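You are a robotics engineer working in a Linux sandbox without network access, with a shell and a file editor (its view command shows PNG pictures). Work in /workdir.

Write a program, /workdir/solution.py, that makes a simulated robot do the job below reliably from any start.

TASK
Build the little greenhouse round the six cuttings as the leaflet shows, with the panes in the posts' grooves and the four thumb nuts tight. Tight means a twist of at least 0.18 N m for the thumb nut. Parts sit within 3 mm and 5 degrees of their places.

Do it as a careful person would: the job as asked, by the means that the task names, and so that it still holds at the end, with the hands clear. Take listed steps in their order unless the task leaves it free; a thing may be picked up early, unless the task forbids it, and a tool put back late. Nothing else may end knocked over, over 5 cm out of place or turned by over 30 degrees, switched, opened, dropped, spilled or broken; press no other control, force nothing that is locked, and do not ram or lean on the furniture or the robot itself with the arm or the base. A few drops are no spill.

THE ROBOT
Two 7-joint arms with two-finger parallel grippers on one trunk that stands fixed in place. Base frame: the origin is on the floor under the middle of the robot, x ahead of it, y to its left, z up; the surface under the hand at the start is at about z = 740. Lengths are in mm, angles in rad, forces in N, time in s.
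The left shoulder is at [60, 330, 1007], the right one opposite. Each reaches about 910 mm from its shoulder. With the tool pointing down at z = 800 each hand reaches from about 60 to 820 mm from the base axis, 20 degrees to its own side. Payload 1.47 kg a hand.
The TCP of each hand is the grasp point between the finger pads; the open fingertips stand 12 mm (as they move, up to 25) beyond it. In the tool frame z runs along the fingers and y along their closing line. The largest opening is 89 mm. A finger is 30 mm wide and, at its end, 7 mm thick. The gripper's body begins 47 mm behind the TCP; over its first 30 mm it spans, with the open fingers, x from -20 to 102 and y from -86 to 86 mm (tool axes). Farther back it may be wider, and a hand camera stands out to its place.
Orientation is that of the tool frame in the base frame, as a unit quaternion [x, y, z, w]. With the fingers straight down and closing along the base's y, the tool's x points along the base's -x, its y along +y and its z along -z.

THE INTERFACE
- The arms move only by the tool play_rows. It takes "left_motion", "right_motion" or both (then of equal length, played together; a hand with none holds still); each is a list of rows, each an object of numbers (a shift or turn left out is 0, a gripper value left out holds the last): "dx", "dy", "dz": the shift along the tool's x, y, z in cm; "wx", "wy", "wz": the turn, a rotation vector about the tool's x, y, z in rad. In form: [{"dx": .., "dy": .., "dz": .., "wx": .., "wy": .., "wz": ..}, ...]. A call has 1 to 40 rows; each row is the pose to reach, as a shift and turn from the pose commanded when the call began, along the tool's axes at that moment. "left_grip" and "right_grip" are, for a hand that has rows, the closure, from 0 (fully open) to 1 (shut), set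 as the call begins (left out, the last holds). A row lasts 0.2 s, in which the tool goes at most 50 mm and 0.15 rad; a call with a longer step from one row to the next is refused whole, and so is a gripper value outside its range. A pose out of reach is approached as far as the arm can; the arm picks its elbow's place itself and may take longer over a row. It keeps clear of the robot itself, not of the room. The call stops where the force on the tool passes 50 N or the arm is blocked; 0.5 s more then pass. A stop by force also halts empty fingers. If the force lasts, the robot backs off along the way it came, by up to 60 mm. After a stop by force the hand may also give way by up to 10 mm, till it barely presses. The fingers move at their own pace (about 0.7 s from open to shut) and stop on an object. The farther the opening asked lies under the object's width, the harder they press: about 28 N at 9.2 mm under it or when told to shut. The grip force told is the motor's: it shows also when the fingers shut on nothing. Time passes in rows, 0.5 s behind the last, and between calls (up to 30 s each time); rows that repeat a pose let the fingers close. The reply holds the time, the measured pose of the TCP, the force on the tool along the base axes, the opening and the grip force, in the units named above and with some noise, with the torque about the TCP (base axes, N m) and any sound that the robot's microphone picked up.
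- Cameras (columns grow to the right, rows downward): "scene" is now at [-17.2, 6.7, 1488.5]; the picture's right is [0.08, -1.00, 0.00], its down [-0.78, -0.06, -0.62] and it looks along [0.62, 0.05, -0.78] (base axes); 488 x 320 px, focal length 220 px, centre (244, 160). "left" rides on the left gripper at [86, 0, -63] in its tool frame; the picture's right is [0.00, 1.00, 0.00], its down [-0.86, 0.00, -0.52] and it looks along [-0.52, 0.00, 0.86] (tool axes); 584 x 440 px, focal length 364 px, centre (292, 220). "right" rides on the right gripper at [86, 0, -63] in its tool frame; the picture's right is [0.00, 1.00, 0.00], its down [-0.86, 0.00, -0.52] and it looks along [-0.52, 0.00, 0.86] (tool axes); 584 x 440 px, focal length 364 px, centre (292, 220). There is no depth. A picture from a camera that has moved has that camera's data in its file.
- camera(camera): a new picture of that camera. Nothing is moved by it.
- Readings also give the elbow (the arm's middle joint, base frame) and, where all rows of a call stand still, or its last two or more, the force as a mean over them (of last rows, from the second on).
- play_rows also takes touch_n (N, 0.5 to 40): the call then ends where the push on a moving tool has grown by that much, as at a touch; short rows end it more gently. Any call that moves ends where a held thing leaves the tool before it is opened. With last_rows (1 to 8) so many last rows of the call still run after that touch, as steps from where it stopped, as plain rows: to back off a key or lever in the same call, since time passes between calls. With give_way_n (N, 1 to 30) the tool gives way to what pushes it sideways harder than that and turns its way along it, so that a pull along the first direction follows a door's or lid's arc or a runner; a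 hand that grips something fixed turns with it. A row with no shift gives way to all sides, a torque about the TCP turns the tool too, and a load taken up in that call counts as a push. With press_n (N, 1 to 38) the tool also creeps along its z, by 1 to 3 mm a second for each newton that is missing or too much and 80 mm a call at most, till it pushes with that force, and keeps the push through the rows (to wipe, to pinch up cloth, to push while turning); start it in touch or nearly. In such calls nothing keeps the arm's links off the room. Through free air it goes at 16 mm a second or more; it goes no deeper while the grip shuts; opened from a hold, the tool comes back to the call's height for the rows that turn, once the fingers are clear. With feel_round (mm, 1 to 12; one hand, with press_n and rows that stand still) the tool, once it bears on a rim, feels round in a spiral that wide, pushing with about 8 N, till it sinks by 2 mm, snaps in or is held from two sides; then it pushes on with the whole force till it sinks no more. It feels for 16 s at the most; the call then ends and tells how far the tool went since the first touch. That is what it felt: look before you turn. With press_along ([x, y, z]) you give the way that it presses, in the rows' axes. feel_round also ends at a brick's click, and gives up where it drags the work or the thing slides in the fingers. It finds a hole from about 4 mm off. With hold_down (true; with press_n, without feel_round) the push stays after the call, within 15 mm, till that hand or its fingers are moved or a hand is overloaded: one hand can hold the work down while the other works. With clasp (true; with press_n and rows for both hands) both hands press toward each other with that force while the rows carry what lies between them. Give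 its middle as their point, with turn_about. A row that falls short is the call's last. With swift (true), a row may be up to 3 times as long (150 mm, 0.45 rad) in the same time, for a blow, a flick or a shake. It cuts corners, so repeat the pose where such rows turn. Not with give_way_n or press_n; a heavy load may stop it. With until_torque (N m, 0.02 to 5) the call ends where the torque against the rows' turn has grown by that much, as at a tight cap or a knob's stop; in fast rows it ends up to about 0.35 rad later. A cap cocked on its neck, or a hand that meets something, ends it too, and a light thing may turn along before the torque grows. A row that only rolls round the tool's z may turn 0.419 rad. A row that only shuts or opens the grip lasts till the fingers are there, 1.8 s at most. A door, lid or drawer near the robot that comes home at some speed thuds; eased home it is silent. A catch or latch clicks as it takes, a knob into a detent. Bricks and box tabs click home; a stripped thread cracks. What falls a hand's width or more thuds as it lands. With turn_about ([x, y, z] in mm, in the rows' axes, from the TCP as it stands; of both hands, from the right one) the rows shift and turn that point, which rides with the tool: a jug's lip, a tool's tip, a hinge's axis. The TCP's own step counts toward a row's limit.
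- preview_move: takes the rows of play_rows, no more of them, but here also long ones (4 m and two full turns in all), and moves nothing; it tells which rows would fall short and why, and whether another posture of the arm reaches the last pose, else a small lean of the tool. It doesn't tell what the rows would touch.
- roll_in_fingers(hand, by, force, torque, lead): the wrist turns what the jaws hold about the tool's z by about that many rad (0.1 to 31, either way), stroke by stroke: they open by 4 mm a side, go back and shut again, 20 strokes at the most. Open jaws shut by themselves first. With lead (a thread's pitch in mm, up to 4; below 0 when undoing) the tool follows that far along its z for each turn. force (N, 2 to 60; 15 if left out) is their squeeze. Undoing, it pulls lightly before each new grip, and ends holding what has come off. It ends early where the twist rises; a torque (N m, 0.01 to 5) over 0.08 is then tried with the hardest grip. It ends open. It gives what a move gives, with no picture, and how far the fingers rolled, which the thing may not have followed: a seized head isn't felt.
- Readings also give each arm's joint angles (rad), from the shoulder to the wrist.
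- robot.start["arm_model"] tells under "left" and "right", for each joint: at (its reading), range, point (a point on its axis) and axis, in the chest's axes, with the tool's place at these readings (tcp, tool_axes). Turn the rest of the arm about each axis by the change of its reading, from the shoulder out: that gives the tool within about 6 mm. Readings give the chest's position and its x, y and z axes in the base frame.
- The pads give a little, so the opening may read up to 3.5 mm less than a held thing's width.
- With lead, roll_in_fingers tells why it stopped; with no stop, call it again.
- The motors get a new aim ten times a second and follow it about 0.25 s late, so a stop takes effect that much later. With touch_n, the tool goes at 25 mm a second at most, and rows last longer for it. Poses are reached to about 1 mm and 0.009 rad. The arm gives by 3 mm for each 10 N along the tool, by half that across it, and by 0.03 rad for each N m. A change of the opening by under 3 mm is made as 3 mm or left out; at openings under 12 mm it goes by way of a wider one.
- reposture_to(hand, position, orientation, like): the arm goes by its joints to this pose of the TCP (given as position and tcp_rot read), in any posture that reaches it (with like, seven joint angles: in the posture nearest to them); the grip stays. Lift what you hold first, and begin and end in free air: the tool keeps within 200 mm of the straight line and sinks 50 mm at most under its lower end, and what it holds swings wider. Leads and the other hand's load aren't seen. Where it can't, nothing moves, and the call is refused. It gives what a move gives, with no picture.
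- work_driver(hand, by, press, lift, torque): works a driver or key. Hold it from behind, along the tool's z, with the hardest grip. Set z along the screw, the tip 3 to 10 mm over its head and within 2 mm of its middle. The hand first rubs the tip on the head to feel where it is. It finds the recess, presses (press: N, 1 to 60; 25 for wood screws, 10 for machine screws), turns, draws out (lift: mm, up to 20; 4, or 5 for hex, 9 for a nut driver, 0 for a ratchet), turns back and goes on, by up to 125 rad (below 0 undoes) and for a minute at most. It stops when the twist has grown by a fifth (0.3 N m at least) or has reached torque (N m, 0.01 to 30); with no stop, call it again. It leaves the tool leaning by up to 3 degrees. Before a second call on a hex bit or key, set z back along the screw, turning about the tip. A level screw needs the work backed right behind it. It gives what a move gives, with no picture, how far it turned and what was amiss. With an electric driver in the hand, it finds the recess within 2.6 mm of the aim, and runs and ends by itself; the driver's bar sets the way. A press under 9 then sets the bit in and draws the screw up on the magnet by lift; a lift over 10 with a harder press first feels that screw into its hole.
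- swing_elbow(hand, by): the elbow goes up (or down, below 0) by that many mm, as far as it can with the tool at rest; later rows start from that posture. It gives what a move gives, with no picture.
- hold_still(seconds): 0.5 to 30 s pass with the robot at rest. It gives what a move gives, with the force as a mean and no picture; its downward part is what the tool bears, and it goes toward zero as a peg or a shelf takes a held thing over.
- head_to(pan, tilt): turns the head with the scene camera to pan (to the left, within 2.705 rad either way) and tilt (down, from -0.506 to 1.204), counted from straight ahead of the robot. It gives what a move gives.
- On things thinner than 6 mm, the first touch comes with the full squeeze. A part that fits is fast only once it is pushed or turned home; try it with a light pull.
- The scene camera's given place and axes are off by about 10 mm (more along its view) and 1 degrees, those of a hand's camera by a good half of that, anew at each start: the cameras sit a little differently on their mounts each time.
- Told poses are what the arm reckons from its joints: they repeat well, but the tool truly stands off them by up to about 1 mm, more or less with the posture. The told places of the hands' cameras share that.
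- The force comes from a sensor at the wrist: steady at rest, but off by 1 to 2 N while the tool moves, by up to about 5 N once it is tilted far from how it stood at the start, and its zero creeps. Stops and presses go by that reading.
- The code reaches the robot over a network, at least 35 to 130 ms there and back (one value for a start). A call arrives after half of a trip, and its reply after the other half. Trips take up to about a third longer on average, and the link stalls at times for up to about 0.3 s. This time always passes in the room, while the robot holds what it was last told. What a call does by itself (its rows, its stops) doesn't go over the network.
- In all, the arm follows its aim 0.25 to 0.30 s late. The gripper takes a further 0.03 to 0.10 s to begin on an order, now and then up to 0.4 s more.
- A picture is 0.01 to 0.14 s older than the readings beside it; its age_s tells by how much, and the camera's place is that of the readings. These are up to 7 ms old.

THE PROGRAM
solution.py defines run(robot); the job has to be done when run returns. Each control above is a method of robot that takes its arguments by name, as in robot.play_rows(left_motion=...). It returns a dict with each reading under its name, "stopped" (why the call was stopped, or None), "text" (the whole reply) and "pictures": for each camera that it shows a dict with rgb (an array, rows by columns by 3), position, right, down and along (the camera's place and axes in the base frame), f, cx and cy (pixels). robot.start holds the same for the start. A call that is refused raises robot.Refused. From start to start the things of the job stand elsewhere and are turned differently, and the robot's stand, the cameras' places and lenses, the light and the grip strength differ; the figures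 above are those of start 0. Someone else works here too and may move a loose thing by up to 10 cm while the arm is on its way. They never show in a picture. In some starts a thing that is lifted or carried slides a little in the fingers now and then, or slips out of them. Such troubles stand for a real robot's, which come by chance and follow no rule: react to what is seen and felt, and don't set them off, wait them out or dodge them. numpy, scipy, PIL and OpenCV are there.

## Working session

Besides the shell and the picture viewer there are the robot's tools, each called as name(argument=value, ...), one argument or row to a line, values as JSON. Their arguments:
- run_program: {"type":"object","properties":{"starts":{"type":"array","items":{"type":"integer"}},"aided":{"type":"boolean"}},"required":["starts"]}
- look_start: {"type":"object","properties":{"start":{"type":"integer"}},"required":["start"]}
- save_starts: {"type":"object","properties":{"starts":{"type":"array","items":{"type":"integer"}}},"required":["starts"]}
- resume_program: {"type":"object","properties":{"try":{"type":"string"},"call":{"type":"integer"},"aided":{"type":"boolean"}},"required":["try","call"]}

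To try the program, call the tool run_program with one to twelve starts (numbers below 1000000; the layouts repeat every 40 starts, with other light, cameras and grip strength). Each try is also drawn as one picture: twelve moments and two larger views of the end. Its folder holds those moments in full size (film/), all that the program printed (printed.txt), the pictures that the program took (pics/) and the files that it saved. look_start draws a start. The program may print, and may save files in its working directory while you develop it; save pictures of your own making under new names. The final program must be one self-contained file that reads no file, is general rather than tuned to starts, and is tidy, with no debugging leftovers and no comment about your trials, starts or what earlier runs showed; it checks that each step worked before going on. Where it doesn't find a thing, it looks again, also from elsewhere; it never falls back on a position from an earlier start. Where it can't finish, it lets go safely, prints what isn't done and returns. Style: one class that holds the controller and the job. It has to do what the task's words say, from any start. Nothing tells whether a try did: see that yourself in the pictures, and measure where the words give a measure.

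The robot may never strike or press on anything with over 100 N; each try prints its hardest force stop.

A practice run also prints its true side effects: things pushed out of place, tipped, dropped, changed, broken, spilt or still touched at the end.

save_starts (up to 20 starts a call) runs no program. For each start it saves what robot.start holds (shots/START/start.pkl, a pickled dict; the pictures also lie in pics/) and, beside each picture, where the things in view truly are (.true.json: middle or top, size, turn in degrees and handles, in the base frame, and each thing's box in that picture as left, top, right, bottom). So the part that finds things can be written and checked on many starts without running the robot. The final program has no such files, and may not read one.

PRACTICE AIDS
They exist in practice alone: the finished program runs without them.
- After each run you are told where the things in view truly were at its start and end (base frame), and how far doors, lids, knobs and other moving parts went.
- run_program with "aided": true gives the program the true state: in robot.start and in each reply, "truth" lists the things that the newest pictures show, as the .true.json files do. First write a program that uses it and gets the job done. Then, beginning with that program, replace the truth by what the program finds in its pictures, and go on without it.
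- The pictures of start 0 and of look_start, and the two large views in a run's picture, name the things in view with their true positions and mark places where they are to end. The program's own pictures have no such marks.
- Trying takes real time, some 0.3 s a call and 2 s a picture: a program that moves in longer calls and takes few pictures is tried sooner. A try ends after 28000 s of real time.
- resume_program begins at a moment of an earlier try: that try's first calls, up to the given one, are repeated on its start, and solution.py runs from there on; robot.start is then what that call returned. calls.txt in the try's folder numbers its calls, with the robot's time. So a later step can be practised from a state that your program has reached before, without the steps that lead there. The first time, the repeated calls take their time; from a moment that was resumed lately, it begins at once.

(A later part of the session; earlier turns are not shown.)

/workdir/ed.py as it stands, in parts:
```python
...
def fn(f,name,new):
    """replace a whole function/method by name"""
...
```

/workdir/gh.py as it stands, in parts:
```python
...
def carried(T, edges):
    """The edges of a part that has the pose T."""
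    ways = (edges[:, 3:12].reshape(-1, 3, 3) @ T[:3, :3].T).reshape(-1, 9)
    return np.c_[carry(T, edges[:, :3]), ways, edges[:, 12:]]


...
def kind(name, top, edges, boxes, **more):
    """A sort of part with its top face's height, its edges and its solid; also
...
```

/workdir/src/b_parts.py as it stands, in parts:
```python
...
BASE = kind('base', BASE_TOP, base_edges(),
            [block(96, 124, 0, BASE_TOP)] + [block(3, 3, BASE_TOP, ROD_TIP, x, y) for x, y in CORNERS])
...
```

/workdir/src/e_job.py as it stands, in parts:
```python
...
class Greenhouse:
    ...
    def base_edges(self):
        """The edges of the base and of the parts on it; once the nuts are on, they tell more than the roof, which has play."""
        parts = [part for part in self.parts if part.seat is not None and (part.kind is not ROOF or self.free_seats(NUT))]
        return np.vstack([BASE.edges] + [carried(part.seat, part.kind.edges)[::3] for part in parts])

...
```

```bash
cd /workdir; sed -n 560,1220p src/e_job.py
```

```text
            return -np.inf
        return min(room, gap(moved([T @ at(z=-k * BACK_OFF / 3) for k in (1, 2, 3)], wide), things, 8),
                   gap(moved([T, at(z=LIFT / 2) @ T, at(z=LIFT) @ T], gripper(way.width)), others, 8))

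    def room_to_put(self, hand, way, goal, things):
        """The least clearance while the hand lowers the part, lets go and backs off."""
        T = goal.pose @ inv(way.in_hand)
        above = at(z=goal.above) @ T
        if not reaches(hand, [above, T @ at(z=-BACK_OFF)]):
            return 0
        loose = gripper(way.width + RELEASE)
        room = gap(moved(T, loose), things, 8)
        if room < 1:
            return 0
        return min(room, gap(moved([T @ at(z=-k * BACK_OFF / 3) for k in (1, 2, 3)], loose), things, 8),
                   gap(moved([at(z=k * goal.above / 4) @ T for k in (1, 2, 3, 4)], gripper(way.width)), things, 8))

    def plan(self, part, goals, limit, squeeze=0.0, pose=None, but=()):
        """The easiest hand, grip and goal by which the part gets to one of the goals, or None.

        With a squeeze the hand may come that much nearer to the other parts than it should.
        With a pose the plan is made as if the part lay there; the parts in but are left out of account.
        """
        if not goals:
            return None
        others, best = self.obstacles(part, *but, squeeze=squeeze), None
        part = part if pose is None else new_part(part.kind, pose)
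        ways = [way for way in part.kind.grips if (way.square or part.kind in PANES or tilt_of(part.pose) < 45)
                and not (way.rough and goals[0].seat is not None)]
        tools, costs = part.pose @ np.array([way.tool for way in ways]), np.array([way.cost for way in ways])
        poses, more = np.array([goal.pose for goal in goals]), np.array([goal.cost for goal in goals])
        options = [(cost, hand, way) for hand in SIDES for cost, way in zip(costs + self.effort(hand, tools), ways)]
        for cost, hand, way in sorted(options, key=lambda option: option[0]):
            if cost + more.min() >= limit:
                break
            room = self.room_to_take(hand, part, way, others) + squeeze / 4
            totals = cost + self.effort(hand, poses @ inv(way.in_hand)) + more + 3 / room if room >= 1 else []
            for k in np.argsort(totals)[:40]:
                other = self.room_to_put(hand, way, goals[k], others) if totals[k] + 0.4 < limit else 0
                if other >= 1 and totals[k] + 3 / other < limit:
                    limit = totals[k] + 3 / other
                    best = SimpleNamespace(cost=limit, part=part, hand=hand, way=way, goal=goals[k])
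        return best

    def mishaps(self, hand, poses):
        """For each pose, the weight of the hand's failures in poses like it."""
        costs = np.zeros(len(poses))
        for T, weight in self.failed[hand]:
            alike = np.einsum('ij,nij->n', T[:3, :3], poses[:, :3, :3]) > 1 + 2 * np.cos(np.radians(4 * weight))
            costs += weight * (alike & (norm(poses[:, :3, 3] - T[:3, 3], axis=1) < 20 * weight))
        return costs

    def effort(self, hand, poses):
        return strain(hand, poses) + self.mishaps(hand, poses)

    def seat_goals(self, sort, seats):
        return [SimpleNamespace(pose=levelled(self.base, BOARD_Z) @ seat @ rot('z', turn), seat=seat, above=sort.above, cost=0.0)
                for seat in seats for turn in sort.turns]

    def holder_goals(self, pane, but=()):
        return [board_goal(T @ rot('z', turn), 0.0) for T in self.holders for turn in (0, 180)
                if gap(moved(T, pane.kind.solid), self.solids(pane, *but)) > 8]

    def parking_goals(self, part, hand=None, but=()):
        """Free spots on the board near the part, within easy reach of the hand or else of the one nearest to a seat."""
        low, high = self.board
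        lying = tilt_of(part.pose) > 45 and part.kind in (POT, POST)
        radius = 50 if lying else norm(part.kind.solid[:, 4, :2], axis=1).max()
        hx, hy = (55, radius) if part.kind in PANES else (radius, radius)
        spots = np.array([(x, y, BOARD_Z) for x in np.arange(low[0] + hx + 8, high[0] - hx, 15)
                          for y in np.arange(low[1] + hy + 8, high[1] - hy - 8, 15)])
        columns = solid(*[block(hx, hy, BOARD_Z + 3, BOARD_Z + 200, x, y) for x, y, _ in spots])
        things = joined(self.obstacles(part), shrunk(self.keep_free, -18))
        room = gaps(columns, over_board(things), 45)
        seats = [(self.base @ seat)[:3, 3] for seat in self.free_seats(part.kind)]
        hand = hand or min(SIDES, key=lambda hand: min(norm(seat - SHOULDERS[hand]) for seat in seats))
        far = norm((spots - SHOULDERS[hand])[:, :2], axis=1)
        costs = norm(spots - part.pose[:3, 3], axis=1) / 300 + ((45 - room) / 20) ** 2 + np.maximum(0, far - 650) / 10
        chosen = []
        for k in np.argsort(costs):
            if room[k] > 8 and len(chosen) < 6 and all(norm(spots[k] - spots[other]) > 50 for other in chosen):
                chosen.append(k)
        if part.kind in PANES:
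            return self.holder_goals(part, but) + [
                board_goal(at(*spots[k]) @ rot('z', turn) @ at(y=np.sign(tilt) * 47) @ rot('x', tilt), costs[k] + 15)
                for k in chosen for turn in (90, -90) for tilt in (25, -25, 50, -50)]
        stands = [(at(), 0)] + (part.kind.stands if tilt_of(part.pose) > 35 else [])
        goals = []
        for k in chosen:
            places = [at(*spots[k]) @ rot('z', turn) for turn in range(0, 360, 30)]
            upright = [board_goal(T @ stand, costs[k] + cost) for T in places for stand, cost in stands]
            goals += upright
            for T in [T @ part.kind.lying for T in places] if lying and k in chosen[:4] else []:
                later = self.plan(part, upright, 24, pose=T)
                goals += [board_goal(T @ rot('z', side), later.cost + 2) for side in range(0, 360, 90) if later]
        return goals

    def rod_of(self, nut):
        """The seat, in a list, of the rod on which the nut stands."""
        return [seat for seat in self.free_seats(NUT) if apart(self.base @ seat, nut.pose) < 14
                and norm((self.base @ seat - nut.pose)[:2, 3]) < 4]

    def next_move(self, parts, seats, but=()):
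        """The easiest move of a part to a seat, or else to a spot from which it can be taken better."""
        best = None
        for part in parts:
            if part.kind is NUT and self.rod_of(part):
                return self.plan(part, self.seat_goals(NUT, self.rod_of(part)), 50)
            if seats and (tilt_of(part.pose) < 6 or part.kind is ROOF):
                limit = best.cost if best else 9 if part.kind in (POT, POST, NUT) and not part.parked else 50
                best = self.plan(part, self.seat_goals(part.kind, seats), limit, but=but) or best
        for squeeze in (0, 2, 4):
            for part in parts if best is None else []:
                goals = self.parking_goals(part, but=but) if part.parked < 4 and not (squeeze and part.kind in PANES) else []
                best = self.plan(part, goals, best.cost if best else 60, squeeze, but=but) or best
        best and log('move', best.part.kind.name, best.hand, 'seat' if best.goal.seat is not None else 'park %.0f' % tilt_of(best.goal.pose), 'lean', best.way.lean, best.cost, best.way.cost, best.part.pose[:3, 3] - self.base[:3, 3], tilt_of(best.part.pose), best.goal.pose[:3, 3] - self.base[:3, 3])  #D
        return best

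    # ------------------------------------------------------------ taking and putting

    def take(self, hand, part, way):
        """Comes at the part under the camera's eye and grips it."""
        near, views = part.pose @ way.tool @ at(z=-BACK_OFF), []
        attempt = (part.pose @ way.tool, 2)
        self.failed[hand].append(attempt)
        if part.kind is NUT:
            views = self.look_from(hand, [near @ rot('z', turn) for turn in (90, -90, 60, -60)], 1)
        elif lies_flat(part):
            views = self.look_down(hand, part)
        elif part.kind in PANES:
            views = self.look_from(hand, [near @ at(y=side) for side in (50, -50)], 1)
        self.travel(hand, near, self.opening_for(part, way))
        views.append(self.snap(hand))
        self.measure_part(part, views)
        self.nudge(hand, views[-1].tool, part.pose @ way.tool @ at(z=10 - BACK_OFF), np.zeros(3))
        blocked = self.nudge(hand, self.tcp(hand), part.pose @ way.tool, np.zeros(3), 5, touch_n=5)
        views.append(self.snap(hand))
        self.measure_part(part, views)
        off = (inv(views[-1].tool) @ part.pose @ way.tool)[:3, 3]
        if blocked and off[2] > 5:
            raise Setback(f'the hand met something on its way to a {part.kind.name}')
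        if blocked or norm(off) > 0.8:
            self.nudge(hand, views[-1].tool, part.pose @ way.tool @ at(z=-off[2] - 1 if blocked else 0), np.zeros(3), 2)
        width = self.set_fingers(hand, 0)
        log('  shut', width, off, 'BLOCKED' if blocked else '', self.now[hand + '_wrist_force'])  #D
        if not way.width - 4 < width < way.width + (3 if way.square else 12):
            part.lost = True
            raise Setback(f'a {part.kind.name} was not gripped')
        self.failed[hand] = [failure for failure in self.failed[hand] if failure is not attempt]
        view = self.snap(hand)
        off = (inv(view.tool) @ part.pose @ way.tool)[:3, 3]
        self.held[hand], part.in_hand, part.width = part, at(off[0], 0, off[2]) @ way.in_hand, way.width
        if part.kind is NUT:
            self.measure_grip(hand, view, (2, 0.5, 0.01, 0.01, 0.01, 0.01))
        DEV.t_shut, DEV.p_shut = self.now['clock'], part.pose[:3, 3].copy()  #D

    def let_go(self, hand):
        """Opens the fingers a little and draws the hand back."""
        part, self.held[hand] = self.held[hand], None
        part.pose = self.tcp(hand) @ part.in_hand
        self.set_fingers(hand, part.width + RELEASE)
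        self.back_off(hand)

    def back_off(self, hand):
        self.shift(hand, -BACK_OFF * self.tcp(hand)[:3, 2], 12)

    def height(self, hand, goal):
        """How far the held part is above its place."""
        return (self.tcp(hand) @ self.held[hand].in_hand)[2, 3] - goal[2, 3]

    def line_up(self, hand, view, goal, height):
        """Brings the held part to a height over its place; tells how far off it was sideways."""
        part = self.held[hand]
        if part.kind is NUT:
            goal = at(*goal[:3, 3]) @ rot('z', swing_twist(view.tool @ part.in_hand)[1])
        off = inv(goal) @ view.tool @ part.in_hand
        log('  off', off[:3, 3], np.degrees(turn_of(off)))  #D
        self.dev_draw('hover', view, [(part.kind.edges, view.tool @ part.in_hand), (BASE.edges, self.base)] + [(p.kind.edges, self.pose(p)) for p in self.parts if p.seat is not None and p.kind in (POST, ROOF)])  #D
        self.nudge(hand, view.tool, at(z=height) @ goal @ inv(part.in_hand), part.in_hand[:3, 3], 8)
        return abs(off[:2, 3]).max()

    def park(self, hand, goal):
        """Sets the held part down on the board, or a pane between its holders."""
        part = self.held[hand]
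        slot = part.kind in PANES and tilt_of(goal) < 5
        entry = HOLDER_TOP + 4 if slot else 6
        self.travel(hand, at(z=entry + 10) @ goal @ inv(part.in_hand))
        for probe in PROBES:
            view = self.snap(hand)
            if part.kind not in PANES:
                self.measure_grip(hand, view)
            self.line_up(hand, view, goal @ at(*probe), entry + 4)
            self.shift(hand, -(entry + 10) * UP, 2, touch_n=3)
            log('  parked', self.height(hand, goal))  #D
            if not slot or self.height(hand, goal) < 15:
                break
            self.shift(hand, 5 * UP)
        self.let_go(hand)
        part.pose, part.parked = levelled(part.pose, BOARD_Z) if tilt_of(goal) < 45 else goal, part.parked + 1
        if part.kind is POST or part.kind in PANES:
            part.lost = self.upset = True
        else:
            self.measure_part(part, [self.snap(hand)])

    def set_aside(self, hand):
        """Parks the held part with the grip that the hand has on it."""
        part = self.held[hand]
        part.pose, things = self.tcp(hand) @ part.in_hand, self.obstacles()
        goals = self.parking_goals(part, hand)
        costs = [goal.cost + strain(hand, goal.pose @ inv(part.in_hand))[0] for goal in goals]
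        for k in np.argsort(costs)[:300]:
            if self.room_to_put(hand, part, goals[k], things) >= 1:
                return self.park(hand, goals[k].pose)
        raise Setback(f'there is no place to set a {part.kind.name} down')

    def enter(self, hand, goal):
        """Tries to start the held part into its seat; draws back if it meets a rim."""
        sort, start = self.held[hand].kind, self.height(hand, goal)
        stopped = self.shift(hand, (sort.entry - sort.entered - 1.5 - start) * UP, 1.5, touch_n=3)
        depth = sort.entry - self.height(hand, goal)
        log('  enter', stopped, depth, self.now[hand + '_wrist_force'])  #D
        if not stopped or depth >= sort.entered - 1:
            return True
        self.shift(hand, np.round(max(depth + sort.hover, 4)) * UP, 3)
        return False

    def feel_in(self, hand, goal):
        """Lowers a pane into its grooves in small steps, since a firm push on one end would turn it in the fingers.

        If an end meets its post, the pane is drawn back and that end is told, as 0 or 1.
        """
        part, free = self.held[hand], self.call('hold_still', seconds=0.5)
        while self.height(hand, goal) > part.kind.entry - part.kind.entered:
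            self.play(hand, [at(z=-2) @ self.tcp(hand)] * 4)
            force, torque = (np.subtract(self.now[hand + name], free[hand + name]) for name in ('_wrist_force', '_wrist_torque'))
            if force[2] > 1.3:
                torque = 1000 * torque - np.cross(self.tcp(hand)[:3, :3] @ part.in_hand[:3, 3], force)
                depth = part.kind.entry - self.height(hand, goal)
                log('  enter blocked', depth, force, 'at', -torque @ goal[:3, 1] / force[2])  #D
                self.shift(hand, np.round(max(depth + part.kind.hover, 5)) * UP, 3)
                return int(torque @ goal[:3, 1] > 0)
        log('  enter free')  #D
        return None

    def press(self, hand, goal, radius=0, rock=0):
        """Presses the held part down lightly while moving and rocking it round; tells how far above its place it ends."""
        start = self.tcp(hand)
        places = [at(radius * x, radius * y) @ about(start[:3, 3], step((0, 0, 0), np.radians(rock) * np.array([-y, x, x * y])))
                  @ start for x, y in (ROUND if radius or rock else [(0, 0)] * 3) for _ in range(2)]
        self.play(hand, places, start, press_n=2.5, press_along=(-start[2, :3]).tolist())
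        log('  press', radius, rock, self.height(hand, goal), (self.tcp(hand) - start)[:3, 3], self.now[hand + '_wrist_force'])  #D
< truncated lines 252-385 >
...(nut.pose, NUT.solid), room) < 6]

    def make_room(self, room):
        """Parks a nut that lies in the room somewhere else; tells if it did."""
        before, self.keep_free = self.keep_free, joined(self.keep_free, room)
        move, self.keep_free = self.next_move(self.nuts_in(room), []), before
        if move is not None:
            self.carry_out(move)
        return move is not None

    def make_way(self, parts, seats):
        """Parks a nut if only nuts keep the hands from these parts; tells if it did."""
        move = self.next_move(parts, seats, self.loose(NUT)) if parts and parts[0].kind is not NUT else None
        if move is None:
            return False
        tools = [move.part.pose @ move.way.tool, move.goal.pose @ inv(move.way.in_hand)]
        hand = gripper(self.opening_for(move.part, move.way))
        room = moved([T @ at(z=-back) for T in tools for back in (0, BACK_OFF / 2, BACK_OFF)], hand)
        return self.make_room(joined(room, shrunk(moved(move.goal.pose, move.part.kind.solid), -3)))

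    # ------------------------------------------------------------ a pane that lies flat

    def way_to_brink(self, part, give):
        """The first of two straight shifts that bring the pane to jut out over the table's edge, and the room for both.

        The pane may brush past things by the give, and is to come off the nuts that it lies on.
        """
        sort, (low, high) = part.kind, self.board
        flat, middle = laid_flat(sort, part.pose), middle_of(sort, part.pose) * (1, 1, 0)
        things, brink = over_board(self.obstacles(part, *self.loose(NUT))), low[0] + sort.top / 2 - OVERHANG
        goals, nuts = self.holder_goals(part, self.loose(NUT)), [moved(nut.pose, NUT.solid) for nut in self.loose(NUT)]
        nuts = joined(*[nut for nut in nuts if gap(moved(flat, sort.solid), nut) < 0])

        def clear(T, way):
            room = gaps(swept(sort, T, way), things, 5)
            return (room >= np.minimum(room[0] - 1 + 0.5 * np.arange(len(room)), 4) - give).all()

        firsts = [np.array([x, y, 0.0]) for x, y in itertools.product(range(-180, 181, 30), repeat=2)
                  if x == y == 0 or middle[0] + x > brink + 20 and low[1] + 50 < middle[1] + y < high[1] - 50]
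        firsts = [first for first in firsts if clear(part.pose, first)]
        ends = [np.array([brink - middle[0], y, 0.0]) for y in range(-400, 401, 25)
                if low[1] + 50 < middle[1] + y < high[1] - 50]
        for end in sorted(ends, key=lambda end: norm(end) + 150 * (gap(moved(at(*end) @ flat, sort.solid), nuts) < 3)):
            there = at(*end) @ flat
            ways = sorted(firsts, key=lambda first: norm(first) + norm(end - first) + 30 * first.any())
            for first in [first for first in ways if first.any() or end[0] < -20 or not end[1]]:
                if clear(at(*first) @ flat if first.any() else part.pose, end - first):
                    if gap(moved(there, sort.solid), things) > 3 and self.plan(part, goals, 50, pose=there, but=self.loose(NUT)):
                        room = joined(swept(sort, part.pose, first), swept(sort, at(*first) @ flat, end - first))
                        return first if first.any() else end, room
                    break
        return None

    def way_over_holders(self, part):
        """The shift that brings a pane which lies on the holders within reach, and the room for it."""
        nuts = self.loose(NUT)
        for way in np.outer((0, 45, 90, 135), (-1, 0, 0)):
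            if self.plan(part, self.holder_goals(part, nuts), 50, pose=at(*way) @ part.pose, but=nuts):
                return way, swept(part.kind, part.pose, way)
        return None

    def press_for(self, part, way):
        """A hand and a pose in which its shut fingers can press on the pane and go that way with it, or None."""
        things, options = self.obstacles(part), []
        for x, z in itertools.product((0, 25, -25, 45, -45), (0, 18, -18, 33, -33)):
            point = carry(part.pose, (x, 0, part.kind.top / 2 + z)) + 5 * UP
            for side, lean in itertools.product(range(0, 360, 30), (0, 12, 24)) if point[0] + way[0] > self.board[0][0] + 22 else []:
                T = grip(point, side, lean, 0, depth=-15 * np.sin(np.radians(lean))).tool
                path = np.array([at(*(k * way + height * UP)) @ T for k, height in ((0, 40), (0, 0), (1, 0), (1, 40))])
                options += [(self.effort(hand, path).mean() + np.hypot(x, z) / 12, hand, path) for hand in SIDES]
        for cost, hand, path in sorted(options, key=lambda option: option[0]):
            poses = np.concatenate([np.linspace(A, B, 8) for A, B in zip(path, path[1:])])
            if np.isfinite(cost) and gap(moved(poses, gripper(0)), things) > 3:
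                return hand, path[0]
        return None

    def drag(self, part):
        """Draws a pane that lies flat toward where it can be taken by its faces; tells if it could."""
        if not lies_flat(part):
            return False
        on_holders = abs(bottoms(part.pose[None], part.kind.solid)[0] - BOARD_Z - HOLDER_TOP) < 8
        found = self.way_over_holders(part) if on_holders else self.way_to_brink(part, 0) or self.way_to_brink(part, 6)
        log('drag', found and found[0])  #D
        if not found or norm(found[0]) < 1.5:
            return False
        way, room = found
        if self.make_room(room):
            return True
        for share in (1, 0.6, 0.3):
            leg = share * way * min(1, 150 / norm(way))
            hand, above = self.press_for(part, leg) or (None, None)
            if hand is not None:
                self.travel(hand, above, 0)
                self.shift(hand, -60 * UP, 4, touch_n=3)
                start = self.tcp(hand)
                poses = [at(*shift) @ start for shift in np.linspace((0, 0, 0), leg, 2 + int(norm(leg) / 7))]
                self.play(hand, [start] * 4 + poses + poses[-1:] * 2, start, press_n=6, press_along=(-start[2, :3]).tolist())
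                self.shift(hand, 45 * UP, 8)
                part.pose = at(*leg) @ (part.pose if on_holders else laid_flat(part.kind, part.pose))
                for nut in self.nuts_in(room):
                    nut.lost = self.upset = True
                self.measure_part(part, self.look_down(hand, part), 0.5)
                return True
        return False

    # ------------------------------------------------------------ the job

    def empty_hands(self):
        """Gets both hands empty and clear of things."""
        for hand in SIDES:
            if self.held[hand] is not None:
                self.set_aside(hand)
            elif gap(moved(self.tcp(hand), self.body(hand)), self.obstacles()) < 15:
                self.set_fingers(hand, max(self.opening[hand], self.now[hand + '_grip_width'] + RELEASE))
                self.back_off(hand)

    def check_base(self):
        """Finds the base afresh, in case it has been moved; it is taken to be in place if something hides it."""
        hand, before = 'left' if self.base[1, 3] > 0 else 'right', self.base
        views = self.look(hand, carry(self.base, BASE_TOP * UP), 400, (0, 60))
        if views and not self.shows_base(views, hand):
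            T, support = self.sight_base(views, before)
            if support > 0.3 and self.shows_base(views, hand, levelled(T, BOARD_Z)):
                self.base_home = at(*(self.base - before)[:2, 3]) @ self.base_home

    def work_off(self, pending, act):
        """Acts until nothing is pending; after a setback it first finds what has gone astray."""
        troubles, seated = 0, 0
        while True:
            try:
                if self.upset:
                    self.empty_hands()
                    self.check_base()
                    self.find_lost()
                    self.upset = False
                if not pending():
                    return
                act()
            except Setback as trouble:
                print('Setback:', trouble)
                log('SETBACK', trouble)  #D
                self.dev_setback(trouble)  #D
                count = sum(part.seat is not None for part in self.parts)
                troubles, seated, self.upset = 1 if count > seated else troubles + 1, max(count, seated), True
                if troubles > PATIENCE:
                    raise

    def move_one(self, *choices):
        """Makes the easiest move for the first of these pairs of parts and seats that allows one."""
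        for parts, seats in choices:
            move = self.next_move(parts, seats)
            if parts and parts[0].kind in PANES and not (move and tilt_of(move.goal.pose) < 5) and self.drag(parts[0]):
                return None
            if move is not None:
                return self.carry_out(move)
        if not any(self.make_way(parts, seats) for parts, seats in choices):
            raise Setback('no hand can take the next part')

    def working_place(self):
        """The nearest place of the base at which an upright hand reaches each nut."""
        for back in range(0, 200, 5):
            base = at(x=-back) @ self.base
            tools = [at(*carry(base @ seat, (0, 0, NUT.above + 45))) @ DOWN for seat in NUT.seats]
            if all(max(arm_state(hand, T)[0][0] for hand in SIDES) > 14 for T in tools):
                break
        return base

    def pinch_for(self, goal, grips):
        """A hand and one of the grips that serve to slide the base to the goal."""
        things = joined(self.fixtures, self.solids(), moved(self.base, BASE.solid[1:]))
        options = [(way.cost + self.effort(hand, np.array([T @ way.tool @ at(z=z) for T in (self.base, goal) for z in (0, -90)])).sum(),
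                    hand, way) for hand in SIDES for way in grips]
        for cost, hand, way in sorted(options, key=lambda option: option[0]):
            poses = [self.base @ way.tool @ at(z=-z) for z in range(0, 91, 30)]
            if np.isfinite(cost) and gap(moved(poses, gripper(way.width + 16)), things) > 2:
                return hand, way
        raise Setback('no hand can take hold of the base')

    def near_base(self, sort, margin):
        """The loose parts that lie within a margin of where the base is or is to go."""
        return [part for part in self.loose(sort) if gap(moved(part.pose, sort.solid), self.keep_free, 99) < margin]

    def clear_way(self):
        """Parks a nut that lies in the base's way, or puts a pot that does into a pocket."""
        self.move_one((self.near_base(POT, 12), self.free_seats(POT)[::-1][:3]), (self.near_base(NUT, 6), []),
                      (self.loose(POT), self.free_seats(POT)[2:]))

    def slide_base(self, goal, grips, ease=0):
        """Slides the base to the goal; with ease the hand rises so far and takes weight off it."""
        hand, way = self.pinch_for(goal, grips)
        self.travel(hand, self.base @ way.tool @ at(z=-90), way.width + 16)
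        view = self.snap(hand)
        self.measure_base([view], hand)
        if self.nudge(hand, view.tool, self.base @ way.tool, np.zeros(3), 5, touch_n=5):
            raise Setback('the hand met something on its way to the base')
        width = self.set_fingers(hand, 0)
        self.shift(hand, ease * UP)
        for _ in range(3):
            start, before = self.tcp(hand), levelled(self.base, BOARD_Z)
            stopped = self.nudge(hand, start, levelled(goal, BOARD_Z) @ inv(before) @ start, np.zeros(3), 6)
            log('  slid', width, stopped, self.now[hand + '_wrist_force'], self.now[hand + '_wrist_torque'])  #D
            self.base = levelled(self.tcp(hand) @ inv(start) @ before, BOARD_Z)
            if stopped or not self.shows_base([self.snap(hand)], hand) or astray(self.base, goal) < 1.5:
                break
        self.shift(hand, -ease * UP)
        self.set_fingers(hand, way.width + 16)
        self.shift(hand, -90 * self.tcp(hand)[:3, 2], 12)
        self.measure_base([self.snap(hand)], hand)

    def bring_near(self):
        """Draws the base to where all its rods are within reach."""
        goal = self.working_place()
        self.keep_free = moved(goal, solid((-96, 96 + apart(goal, self.base), -124, 124, 0, 200)))
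        self.work_off(lambda: (self.base - goal)[0, 3] > 4,
                      lambda: self.clear_way() if self.near_base(POT, 12) + self.near_base(NUT, 6) else self.slide_base(goal, RIB_GRIPS))

    def install(self, *sorts):
        """Puts all the parts of these sorts in their places."""
        def act():
            if not any(map(self.loose, sorts)):
                self.find_missing()
            parts = [part for sort in sorts for part in self.loose(sort)]
            if not parts:
                raise Setback(f'a {next(filter(self.missing, sorts)).name} was not found')
            fallen_or_in_front = sorted(parts, key=lambda part: (tilt_of(part.pose) < 6, part.pose[0, 3]))
            groups = [[part] for part in fallen_or_in_front] if sorts == PANES else [parts]
            self.move_one(*[(group, self.free_seats(group[0].kind)) for group in groups])

        if POST in sorts:
            self.work_off(lambda: self.near_base(NUT, 25), lambda: self.move_one((self.near_base(NUT, 25), [])))
        self.work_off(lambda: any(map(self.free_seats, sorts)), act)

    def finish(self):
        """Slides the greenhouse back by its handle to where its base stood, and takes the hands away."""
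        for _ in range(2):
            try:
                if astray(self.base, self.base_home) > 2.2:
                    self.slide_base(self.base_home, HANDLE_GRIPS, 3)
            except Setback as trouble:
                print('Setback:', trouble)
                self.empty_hands()
                self.check_base()
        self.rest(*SIDES)

    def give_up(self, trouble):
        """Lets go of whatever is held, takes the hands away and tells what isn't done."""
        for way_out in (self.empty_hands, self.lay_down, lambda: self.rest(*SIDES)):
            try:
                way_out()
            except Setback as more:
                print('Setback:', more)
        print('Stopped:', trouble)
        for sort in filter(self.free_seats, STEPS):
            print(f'Not done: {len(self.free_seats(sort))} x {sort.name}')

    def lay_down(self):
        """Lowers what a hand still holds until it touches, and lets go of it."""
        for hand in SIDES:
            if self.held[hand] is not None:
                self.shift(hand, (TABLE_Z - self.tcp(hand)[2, 3]) * UP, 5, touch_n=3)
                self.let_go(hand)

    def stages(self):
        return [self.survey, self.bring_near] + [lambda sorts=sorts: self.install(*sorts) for sorts in ((POT,), (POST,), PANES, (ROOF,), (NUT,))] + [self.finish]


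def run(robot):
    job = Greenhouse(robot)
    try:
        for stage in job.stages():
            stage()
    except Setback as trouble:
        job.give_up(trouble)
    else:
        print('The greenhouse is built and its four nuts are tight.')
```

```bash
cd /workdir; sed -n 282,316p src/e_job.py; echo .......; sed -n 811,946p src/e_job.py
```

```text
    def viewpoint(self, hand, point, distance, turn, slant):
        """A pose of the tool from which its camera sees the point, leaning no more than it must; or None.

        With no slant the camera looks straight down; with the camera's own slant the fingers do.
        """
        toward, things = at(*point) @ rot('z', bearing(point - SHOULDERS[hand])), self.obstacles()
        for tilt in (0, 10, -10, 20, -20, 30, 40):
            T = toward @ rot('y', -tilt) @ rot('z', turn) @ rot('y', slant) @ at(z=distance) @ NADIR @ inv(LENS)
            if reaches(hand, [T, T @ at(z=10)]) and gap(moved(T, gripper(OPEN)), things) > 15:
                return T
        return None

    def look(self, hand, point, distance, turns=(0,), slant=0.0):
        """Pictures of the point with the camera turned these ways, as far as the hand gets there."""
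        views = []
        for turn in turns:
            T = self.viewpoint(hand, np.array(point, float), distance, turn, slant)
            try:
                if T is not None:
                    self.travel(hand, T, OPEN)
                    views.append(self.snap(hand))
            except Setback:
                pass
        return views

    def look_down(self, hand, part):
        return self.look(hand, middle_of(part.kind, part.pose), 220, (0, 70, -70))

    def look_round(self, point, distance):
        """Pictures of the point from all sides, by the hand that gets round it best."""
        turns = (-130, -60, 0, 60, 130)
        hands = sorted(SIDES, key=lambda hand: norm(point - SHOULDERS[hand]))
        hand = min(hands, key=lambda hand: max(1, sum(self.viewpoint(hand, point, distance, turn, SLANT) is None
                                                      for turn in turns)))
        return self.look(hand, point, distance, turns, SLANT)
.......
        return self.height(hand, goal)

    def look_from(self, hand, poses, count=9, opening=None):
        """Pictures from the first few of these poses of the tool that are within reach and clear."""
        views = []
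        for T in poses:
            within = reaches(hand, T) and self.mishaps(hand, T[None])[0] < 8
            if within and len(views) < count and gap(moved(T, self.body(hand)), self.obstacles()) > 4:
                self.travel(hand, T, opening)
                views.append(self.snap(hand))
        return views

    def aim(self, hand, goal, views, probe):
        """Lines the held part up just over its seat, off it by the probe; returns the seat as last seen."""
        sort = self.held[hand].kind
        for look in range(4):
            views[3:] = [self.snap(hand)]
            if sort not in PANES:
                self.measure_grip(hand, views[-1])
            goal = self.measure_seat(hand, goal, views)
            if self.line_up(hand, views[-1], goal @ probe, sort.entry + sort.hover) < 0.8 and look:
                break
        return goal

    def insert(self, hand, goal):
        """Starts the held part into its seat, or brings a nut over its rod; returns the seat as last seen."""
        part = self.held[hand]
        above = at(z=part.kind.above) @ goal @ inv(part.in_hand)
        views = self.look_from(hand, [above @ rot('z', turn) for turn in (90, -90, 60, -60)], int(part.kind is NUT))
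        self.travel(hand, above)
        for probe in PROBES:
            goal = self.aim(hand, goal, views, at(*probe))
            if part.kind is NUT or self.enter(hand, goal):
                return goal
        raise Setback(f'a {part.kind.name} does not go into its seat')

    def insert_pane(self, hand, goal, views):
        """Starts the held pane into its grooves; each try is aimed where the touches so far leave the best chance."""
        part = self.held[hand]
        half, above = part.kind.solid[0, 4, 0], at(z=part.kind.above) @ goal @ inv(part.in_hand)
        for doubt in (1.8, 2.5, 3.5):
            if sees_end(half, part.in_hand):
                self.measure_pane(hand, above)
            self.travel(hand, at(z=part.kind.above) @ goal @ inv(part.in_hand))
            errors = self.random.normal(0, (doubt, 0.8, 0.8), (5000, 3))
            for _ in range(4):
                along, first, second = max(PANE_PROBES, key=lambda probe: clears(errors + probe).all(0).sum())
                log('  probe', along, first, second, len(errors))  #D
                goal = self.aim(hand, goal, views, step((along, (first + second) / 2, 0), (first - second) / (2 * half) * UP))
                end = self.feel_in(hand, goal)
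                if end is None:
                    return goal
                errors = errors[~clears(errors + self.random.normal((along, first, second), 0.3, errors.shape))[end]]
        raise Setback(f'a {part.kind.name} does not go into its grooves')

    def settle(self, hand, goal):
        """Works the held part down until it sits, or a nut until it stands on its thread.

        A part that has slid in the fingers may seem to stop a little short; the picture afterwards decides.
        """
        sort = self.held[hand].kind
        low, force = (8.0, 4) if sort is NUT else (2.3, 9)
        for attempt, (radius, rock) in enumerate(JIGGLES):
            if radius or rock:
                self.press(hand, goal, *((max(radius, 1), 0) if sort is NUT else (radius, rock)))
            if attempt == 0 or self.height(hand, goal) > low:
                stopped = self.shift(hand, -(self.height(hand, goal) + 4) * UP, 4, touch_n=force)
                log('  touched', stopped, self.height(hand, goal), self.now[hand + '_wrist_force'])  #D
            if self.press(hand, goal) >= low and attempt == 1 and sort not in PANES:
                self.measure_grip(hand, self.snap(hand))
            if self.height(hand, goal) < low:
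                return
        if self.height(hand, goal) > (10.5 if sort is NUT else 12):
            raise Setback(f'a {sort.name} does not go home')

    def tighten(self, hand, goal):
        """Rolls the nut that stands on its rod down until it is tight, and leaves it."""
        part, self.held[hand] = self.held[hand], None
        part.lost = True
        for _ in range(6):
            stopped = self.call('roll_in_fingers', hand=hand, by=25, lead=1, torque=NUT_TORQUE)['stopped'] or ''
            part.pose = self.tcp(hand) @ part.in_hand
            height = part.pose[2, 3] - goal[2, 3]
            log('  rolled', stopped, height, self.now[hand + '_grip_width'], self.now['text'][-25:].split()[-1])  #D
            if stopped or height < -3:
                break
        self.set_fingers(hand, part.width + 10)
        self.back_off(hand)
        if 'torque' not in stopped:
            raise Setback(f'a thumb nut is not tight ({stopped})')
        part.lost = False

    def confirm(self, hand, part, seat):
        """Checks in pictures that the part which the hand has just left sits in its seat; a pane shows that from aside."""
        sort, above = part.kind, at(z=15) @ self.tcp(hand)
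        views = self.look_from(hand, [above @ at(y=side) for side in (60, -60)]) if sort in PANES else [self.snap(hand)]
        for turn in (70, -70, None):
            if sort is not ROOF:
                self.shows_base(views, hand)
            goal = self.base @ seat
            T, support = fit_seated(views, sort, goal, self.solids(part, opaque=True))
            off = inv(goal) @ T
            views and self.dev_draw('done', views[-1], [(sort.edges, T)])  #D
            log('  confirm', sort.name, support, off[:3, 3], np.degrees(turn_of(off)), self.dev_error(sort, T))  #D
            if support > (0.35 if sort in PANES else 0.25) and sits(off):
                part.seat = seat
                return
            views += self.look_from(hand, [above @ rot('z', turn)]) if turn else []
        part.pose, part.lost = T, support < 0.35
        raise Setback(f'a {sort.name} does not sit')

    def carry_out(self, move):
        hand, part, goal, seat = move.hand, move.part, move.goal.pose, move.goal.seat
        if part.kind in (*PANES, ROOF) and seat is not None:
            before, above = self.base, at(z=part.kind.above) @ goal @ inv(move.way.in_hand)
            shifts = ((-40, 0, -60), (30, 0, -40), (0, 0, -20)) if part.kind is ROOF else ((0, 60, 0), (0, -60, 0))
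            views = self.look_from(hand, [above @ at(*shift) for shift in shifts], opening=OPEN)
            if views:
                self.measure_base(views, hand)
            goal = levelled(self.base @ inv(before) @ goal, goal[2, 3])
        self.take(hand, part, move.way)
        if not (part.kind is NUT and self.rod_of(part)):
            if seat is None:
                return self.park(hand, goal)
            goal = self.insert_pane(hand, goal, views) if part.kind in PANES else self.insert(hand, goal)
        self.settle(hand, goal)
        if part.kind is NUT:
            self.tighten(hand, goal)
        else:
            self.let_go(hand)
        self.confirm(hand, part, seat)

    def nuts_in(self, room):
        return [nut for nut in self.loose(NUT) if gap(moved(nut.pose, NUT.solid), room) < 6]

    def make_room(self, room):
```

```bash
cd /workdir; cat src/a_geo.py
```

```text
"""Builds the little greenhouse round the six cuttings, in the leaflet's order.

Poses are 4x4 matrices in the robot's base frame; lengths are in mm and angles in degrees.
Every part has its origin in the middle of its underside, with z up.
"""
import itertools
from types import SimpleNamespace

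import cv2
import numpy as np
from numpy.linalg import inv, norm
from scipy.optimize import least_squares
from scipy.spatial.transform import Rotation


# ---------------------------------------------------------------- poses

def at(x=0.0, y=0.0, z=0.0):
    T = np.eye(4)
    T[:3, 3] = x, y, z
    return T


def step(shift, turn):
    """The pose of a shift and a rotation vector in rad."""
    T = at(*shift)
    T[:3, :3] = cv2.Rodrigues(np.array(turn, float))[0]
    return T


def rot(axis, angle):
    return step((0, 0, 0), np.radians(angle) * np.eye(3)['xyz'.index(axis)])


def turn_of(T):
    return Rotation.from_matrix(T[:3, :3]).as_rotvec()


def carry(T, points):
    return np.asarray(points, float) @ T[:3, :3].T + T[:3, 3]


def unit(v):
    return v / np.maximum(norm(v, axis=-1, keepdims=True), 1e-9)


def dot(a, b):
    return (a * b).sum(-1)


def bearing(v):
    return np.degrees(np.arctan2(v[1], v[0]))


def wrap(angle, period=360.0):
    return (angle + period / 2) % period - period / 2


def tilt_of(T):
    return np.degrees(np.arccos(np.clip(T[2, 2], -1, 1)))


def apart(A, B):
    return norm(A[:3, 3] - B[:3, 3])


def swing_twist(T):
    """Splits an orientation into a level rotation vector (rad) that follows a turn about z."""
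    z = T[:3, 2]
    swing = unit(np.array([-z[1], z[0], 0.0])) * np.radians(tilt_of(T))
    return swing, bearing((step((0, 0, 0), -swing) @ T)[:, 0])


def about(point, T):
    """The motion T made about a point instead of the origin."""
    return at(*point) @ T @ at(*np.negative(point))


def levelled(T, z):
    """The upright pose at height z that is nearest to T."""
    return at(T[0, 3], T[1, 3], z) @ rot('z', swing_twist(T)[1])


# ---------------------------------------------------------------- solids, as sets of boxes

def solid(*spans):
    """Boxes from (x0, x1, y0, y1, z0, z1); each has the rows middle, three axes, half sizes."""
    spans = np.array(spans, float).reshape(-1, 3, 2)
    boxes = np.tile(np.eye(5, 3, -1), (len(spans), 1, 1))
    boxes[:, 0] = spans.mean(2)
    boxes[:, 4] = abs(spans[..., 1] - spans[..., 0]) / 2
    return boxes


def block(hx, hy, z0, z1, x=0.0, y=0.0):
    return x - hx, x + hx, y - hy, y + hy, z0, z1


def moved(T, boxes):
    """The boxes carried by one pose, or by each of a stack of poses."""
    T = np.reshape(T, (-1, 4, 4))
    out = np.tile(boxes, (len(T), 1, 1, 1))
    out[:, :, :4] = np.einsum('nij,mkj->nmki', T[:, :3, :3], boxes[:, :4])
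    out[:, :, 0] += T[:, None, :3, 3]
    return out.reshape(-1, 5, 3)


def joined(*solids):
    return np.concatenate([solid(), *solids])


def extents(boxes):
    return np.einsum('nki,nk->ni', abs(boxes[:, 1:4]), boxes[:, 4])


def gaps(first, second, enough=30.0):
    """How far each box of the first solid is from the second, up to enough; below 0 where they overlap."""
    least = np.full(len(first), float(enough))
    spare = abs(first[:, None, 0] - second[:, 0]) - extents(first)[:, None] - extents(second)
    i, j = np.nonzero(spare.max(2) < enough)
    if len(i):
        a, b = first[i], second[j]
        crossed = np.cross(a[:, 1:4, None], b[:, None, 1:4]).reshape(-1, 9, 3)
        axes = unit(np.concatenate([a[:, 1:4], b[:, 1:4], crossed], 1))
        spread = sum(dot(abs(axes @ s[:, 1:4].transpose(0, 2, 1)), s[:, None, 4]) for s in (a, b))
        between = abs(dot(axes, (a[:, 0] - b[:, 0])[:, None])) - spread
        np.minimum.at(least, i, np.where(norm(axes, axis=2) > 0.5, between, -np.inf).max(1))
    return least


def gap(first, second, enough=30.0):
    return gaps(first, second, enough).min()


def shrunk(boxes, by):
    return np.concatenate([boxes[:, :4], np.maximum(boxes[:, 4:] - by, 0)], 1)


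def hidden(eye, points, boxes, swell):
    """Which points lie behind the swollen boxes as seen from the eye."""
    start = np.einsum('mki,mi->mk', boxes[:, 1:4], eye - boxes[:, 0])
    way = np.einsum('mki,ni->nmk', boxes[:, 1:4], points - eye) + 1e-9
    half = np.maximum(boxes[:, 4] + swell, 0.1)
    a, b = (-half - start) / way, (half - start) / way
    enter, leave = np.minimum(a, b).max(2), np.maximum(a, b).min(2)
    return ((enter < leave) & (enter < 1) & (leave > 0)).any(1)


# ---------------------------------------------------------------- the robot

SIDES = {'left': 1, 'right': -1}
SHOULDERS = {hand: np.array([60.0, 330.0 * side, 1007.0]) for hand, side in SIDES.items()}
UPPER_ARM, FOREARM, FOREARM_KINK = 297.7, 351.2, np.radians(12.75)
WRIST_OFFSET, WRIST_TO_TCP = 76.0, 247.0
OPEN = 88.7
DOWN = np.diag([1.0, -1.0, -1.0, 1.0])       # fingers down, with the hand's camera on the far side
SLANT = 31.15
LENS = at(86.2, 0, -63.3) @ rot('y', -SLANT) @ rot('z', 90)       # a hand's camera in the tool's frame
REST_POSTURE = np.radians([-30, -32, 0, 127, 0, 84, -32]).tolist()
NADIR = rot('z', -90) @ DOWN                 # a camera that looks down, with the far side on top


def fingertip(opening):
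    """How far the fingers end beyond the TCP."""
    return np.interp(opening, [0, 13, 27, 45, 67, OPEN], [24.5, 25.3, 25.0, 23.6, 19.7, 12.3])


def fingers(opening):
    tip, y = fingertip(opening), opening / 2
    marks, thick = np.maximum(tip - np.array([0, 13.5, 42, 51, 55, 61, 67, 80]), -50), (7, 12.5, 15.5, 19, 25, 32, 42)
    return solid(*[(-15, 15, side * y, side * (y + thick[k]), marks[k + 1], marks[k])
                   for side in (1, -1) for k in range(7)])


def gripper(opening):
    return joined(fingers(opening), solid(
        block(16, 58 + 28 * opening / OPEN, -115, -47), block(27, 52, -80, -47),
        block(37, 52, -150, -80), block(50, 54, -290, -150),
        (-60, -30, -20, 20, -120, -80), (73, 105, -17, 17, -90, -48), (30, 90, -12, 12, -150, -85)))


def arm_state(hand, poses):
    """Spare reach, wrist bend (below 0 if flipped) and wrist roll of an arm with its elbow up.

    The spare reach also runs out where the wrist comes near the trunk or the other shoulder.
    """
    poses = np.reshape(poses, (-1, 4, 4))
    z = poses[:, :3, 2]
    flange = poses[:, :3, 3] - WRIST_TO_TCP * z - SHOULDERS[hand]
    outward = unit(flange - dot(flange, z)[:, None] * z)
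    spare = UPPER_ARM + FOREARM - norm(flange - WRIST_OFFSET * outward, axis=1)
    for _ in range(3):
        wrist = flange - WRIST_OFFSET * outward
        span, line = norm(wrist, axis=1, keepdims=True), unit(wrist)
        up = unit([0, 0, 1] - line[:, 2:] * line)
        cosine = (FOREARM ** 2 + span ** 2 - UPPER_ARM ** 2) / (2 * FOREARM * span)
        dip = np.arccos(np.clip(cosine, -1, 1)) + FOREARM_KINK
        forearm = line * np.cos(dip) - up * np.sin(dip)
        outward = unit(forearm - dot(forearm, z)[:, None] * z)
    inside = -up * np.cos(dip) - line * np.sin(dip)
    bend = np.degrees(np.arccos(dot(forearm, z)))
    bend[dot(inside, z) < -0.25 * np.sin(np.radians(bend))] *= -1
    roll = np.degrees(np.arctan2(dot(np.cross(poses[:, :3, 0], outward), z), dot(poses[:, :3, 0], outward)))
    aloof = np.minimum(np.hypot(flange[:, 0], 0.65 * (flange[:, 1] + 2 * SHOULDERS[hand][1])) - 126, flange[:, 0] - 20)
    return np.where(aloof < 40, np.minimum(spare, aloof), spare), bend, roll


def strain(hand, poses):
    """How awkward each pose is for the arm; infinite at or near a joint's limit."""
    spare, bend, roll = arm_state(hand, poses)
    within = (spare > 5) & (spare < 450) & (bend > 22) & (bend < 158) & (abs(roll) < 145)
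    lean = np.degrees(np.arccos(np.clip(-np.reshape(poses, (-1, 16))[:, 10], -1, 1)))
    cramped = np.maximum(0, np.maximum(35 - spare, (spare - 340) / 2))
    return np.where(within, (cramped / 30) ** 2 + (roll / 120) ** 4 + (lean / 25) ** 2, np.inf)


def reaches(hand, poses):
    return bool(np.isfinite(strain(hand, poses)).all())


def glide(hand, A, B, stride, turn, roll):
    """Poses from A to B: straight, and turning the way round that keeps the wrist in its range."""
    swings, headings = [], []
    for T, near in ((A, roll), (B, None)):
        swing, heading = swing_twist(T @ DOWN)
        near = arm_state(hand, T)[2][0] if near is None else near
        near += bearing(T[:3, 3] - SHOULDERS[hand])
        swings.append(swing)
        headings.append(near + wrap(heading - near))
    angle = np.hypot(np.degrees(norm(swings[1] - swings[0])), headings[1] - headings[0])
    count = max(1, int(np.ceil(max(apart(A, B) / stride, angle / turn))))
    return np.array([step(A[:3, 3] * (1 - t) + B[:3, 3] * t, swings[0] * (1 - t) + swings[1] * t)
                     @ rot('z', headings[0] * (1 - t) + headings[1] * t) @ DOWN
                     for t in np.arange(1, count + 1) / count])


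def raised(hand, T, height, lean, inward=0.0, aside=0.0):
    """The pose raised to a height, and leant or drawn in as far as the arm needs to reach it."""
    toward = unit((SHOULDERS[hand] - T[:3, 3]) * (1, 1, 0))
    across = np.cross(UP, toward)
    T = at(*(inward * toward + aside * across + max(0, height - T[2, 3]) * UP)) @ T
    for _ in range(12):
        if arm_state(hand, T)[0][0] < 8:
            T = (about(T[:3, 3], step((0, 0, 0), 0.04 * across)) if lean else at(*(8 * toward))) @ T
    return T


def bottoms(poses, boxes):
    """The height of the solid's lowest point in each pose."""
    boxes = moved(poses, boxes)
    return (boxes[:, 0, 2] - extents(boxes)[:, 2]).reshape(len(poses), -1).min(1)
```

```bash
cd /workdir; cat ed.py; python3 - <<'E'
from ed import *
fn(J,'base_edges','''    def base_edges(self):
        """The edges of the base and of the parts on it."""
        return np.vstack([BASE.edges] + [carried(part.seat, part.kind.edges)[::3] for part in self.parts if part.seat is not None])
''')
E
grep -n -A3 "def base_edges" src/e_job.py; ls runs | tail -5; ls runs/050* | head -30
```

```text
A='/workdir/src/a_geo.py'; B='/workdir/src/b_parts.py'; C='/workdir/src/c_sight.py'; J='/workdir/src/e_job.py'; Z='/workdir/src/z_dev.py'
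def sub(f,a,b,cnt=1):
    s=open(f).read(); assert a in s,(f,a); open(f,'w').write(s.replace(a,b,cnt))
def fn(f,name,new):
    """replace a whole function/method by name"""
    import re
    s=open(f).read(); m=re.search(r'^( *)(@staticmethod\n *)?def %s\('%name,s,re.M); assert m,name
    ind=m.group(1); rest=s[m.end():]
    e=re.search(r'\n\n+(?=%s(?:def |class |@|# -|[A-Z_]+[ ,])|def |class |[A-Z_]+[ ,])'%ind,rest)
    end=m.end()+(e.start()+1 if e else len(rest))
    new=new.strip('\n')+'\n' if new.strip() else ''
    tail=s[end:] if new else s[end:].lstrip('\n')
    open(f,'w').write(s[:m.start()]+new+tail)
502:    def base_edges(self):
503-        """The edges of the base and of the parts on it."""
504-        return np.vstack([BASE.edges] + [carried(part.seat, part.kind.edges)[::3] for part in self.parts if part.seat is not None])
505-
050_start283
050_start286
050_start296
050_start304
050_start308
runs/050_start266:
calls.txt
end.pkl
film
film.png
joints.txt
log.txt
o078_measure.jpg
o081_measure.jpg
o087_hover.jpg
o089_hover.jpg
o096_done.jpg
o098_measure.jpg
o101_measure.jpg
o106_hover.jpg
o108_hover.jpg
o115_done.jpg
o118_measure.jpg
o121_measure.jpg
o127_hover.jpg
o129_hover.jpg
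o136_done.jpg
o138_measure.jpg
o141_measure.jpg
o147_hover.jpg
o149_hover.jpg
o151_hover.jpg
o153_hover.jpg
o160_done.jpg
o164_measure.jpg
```

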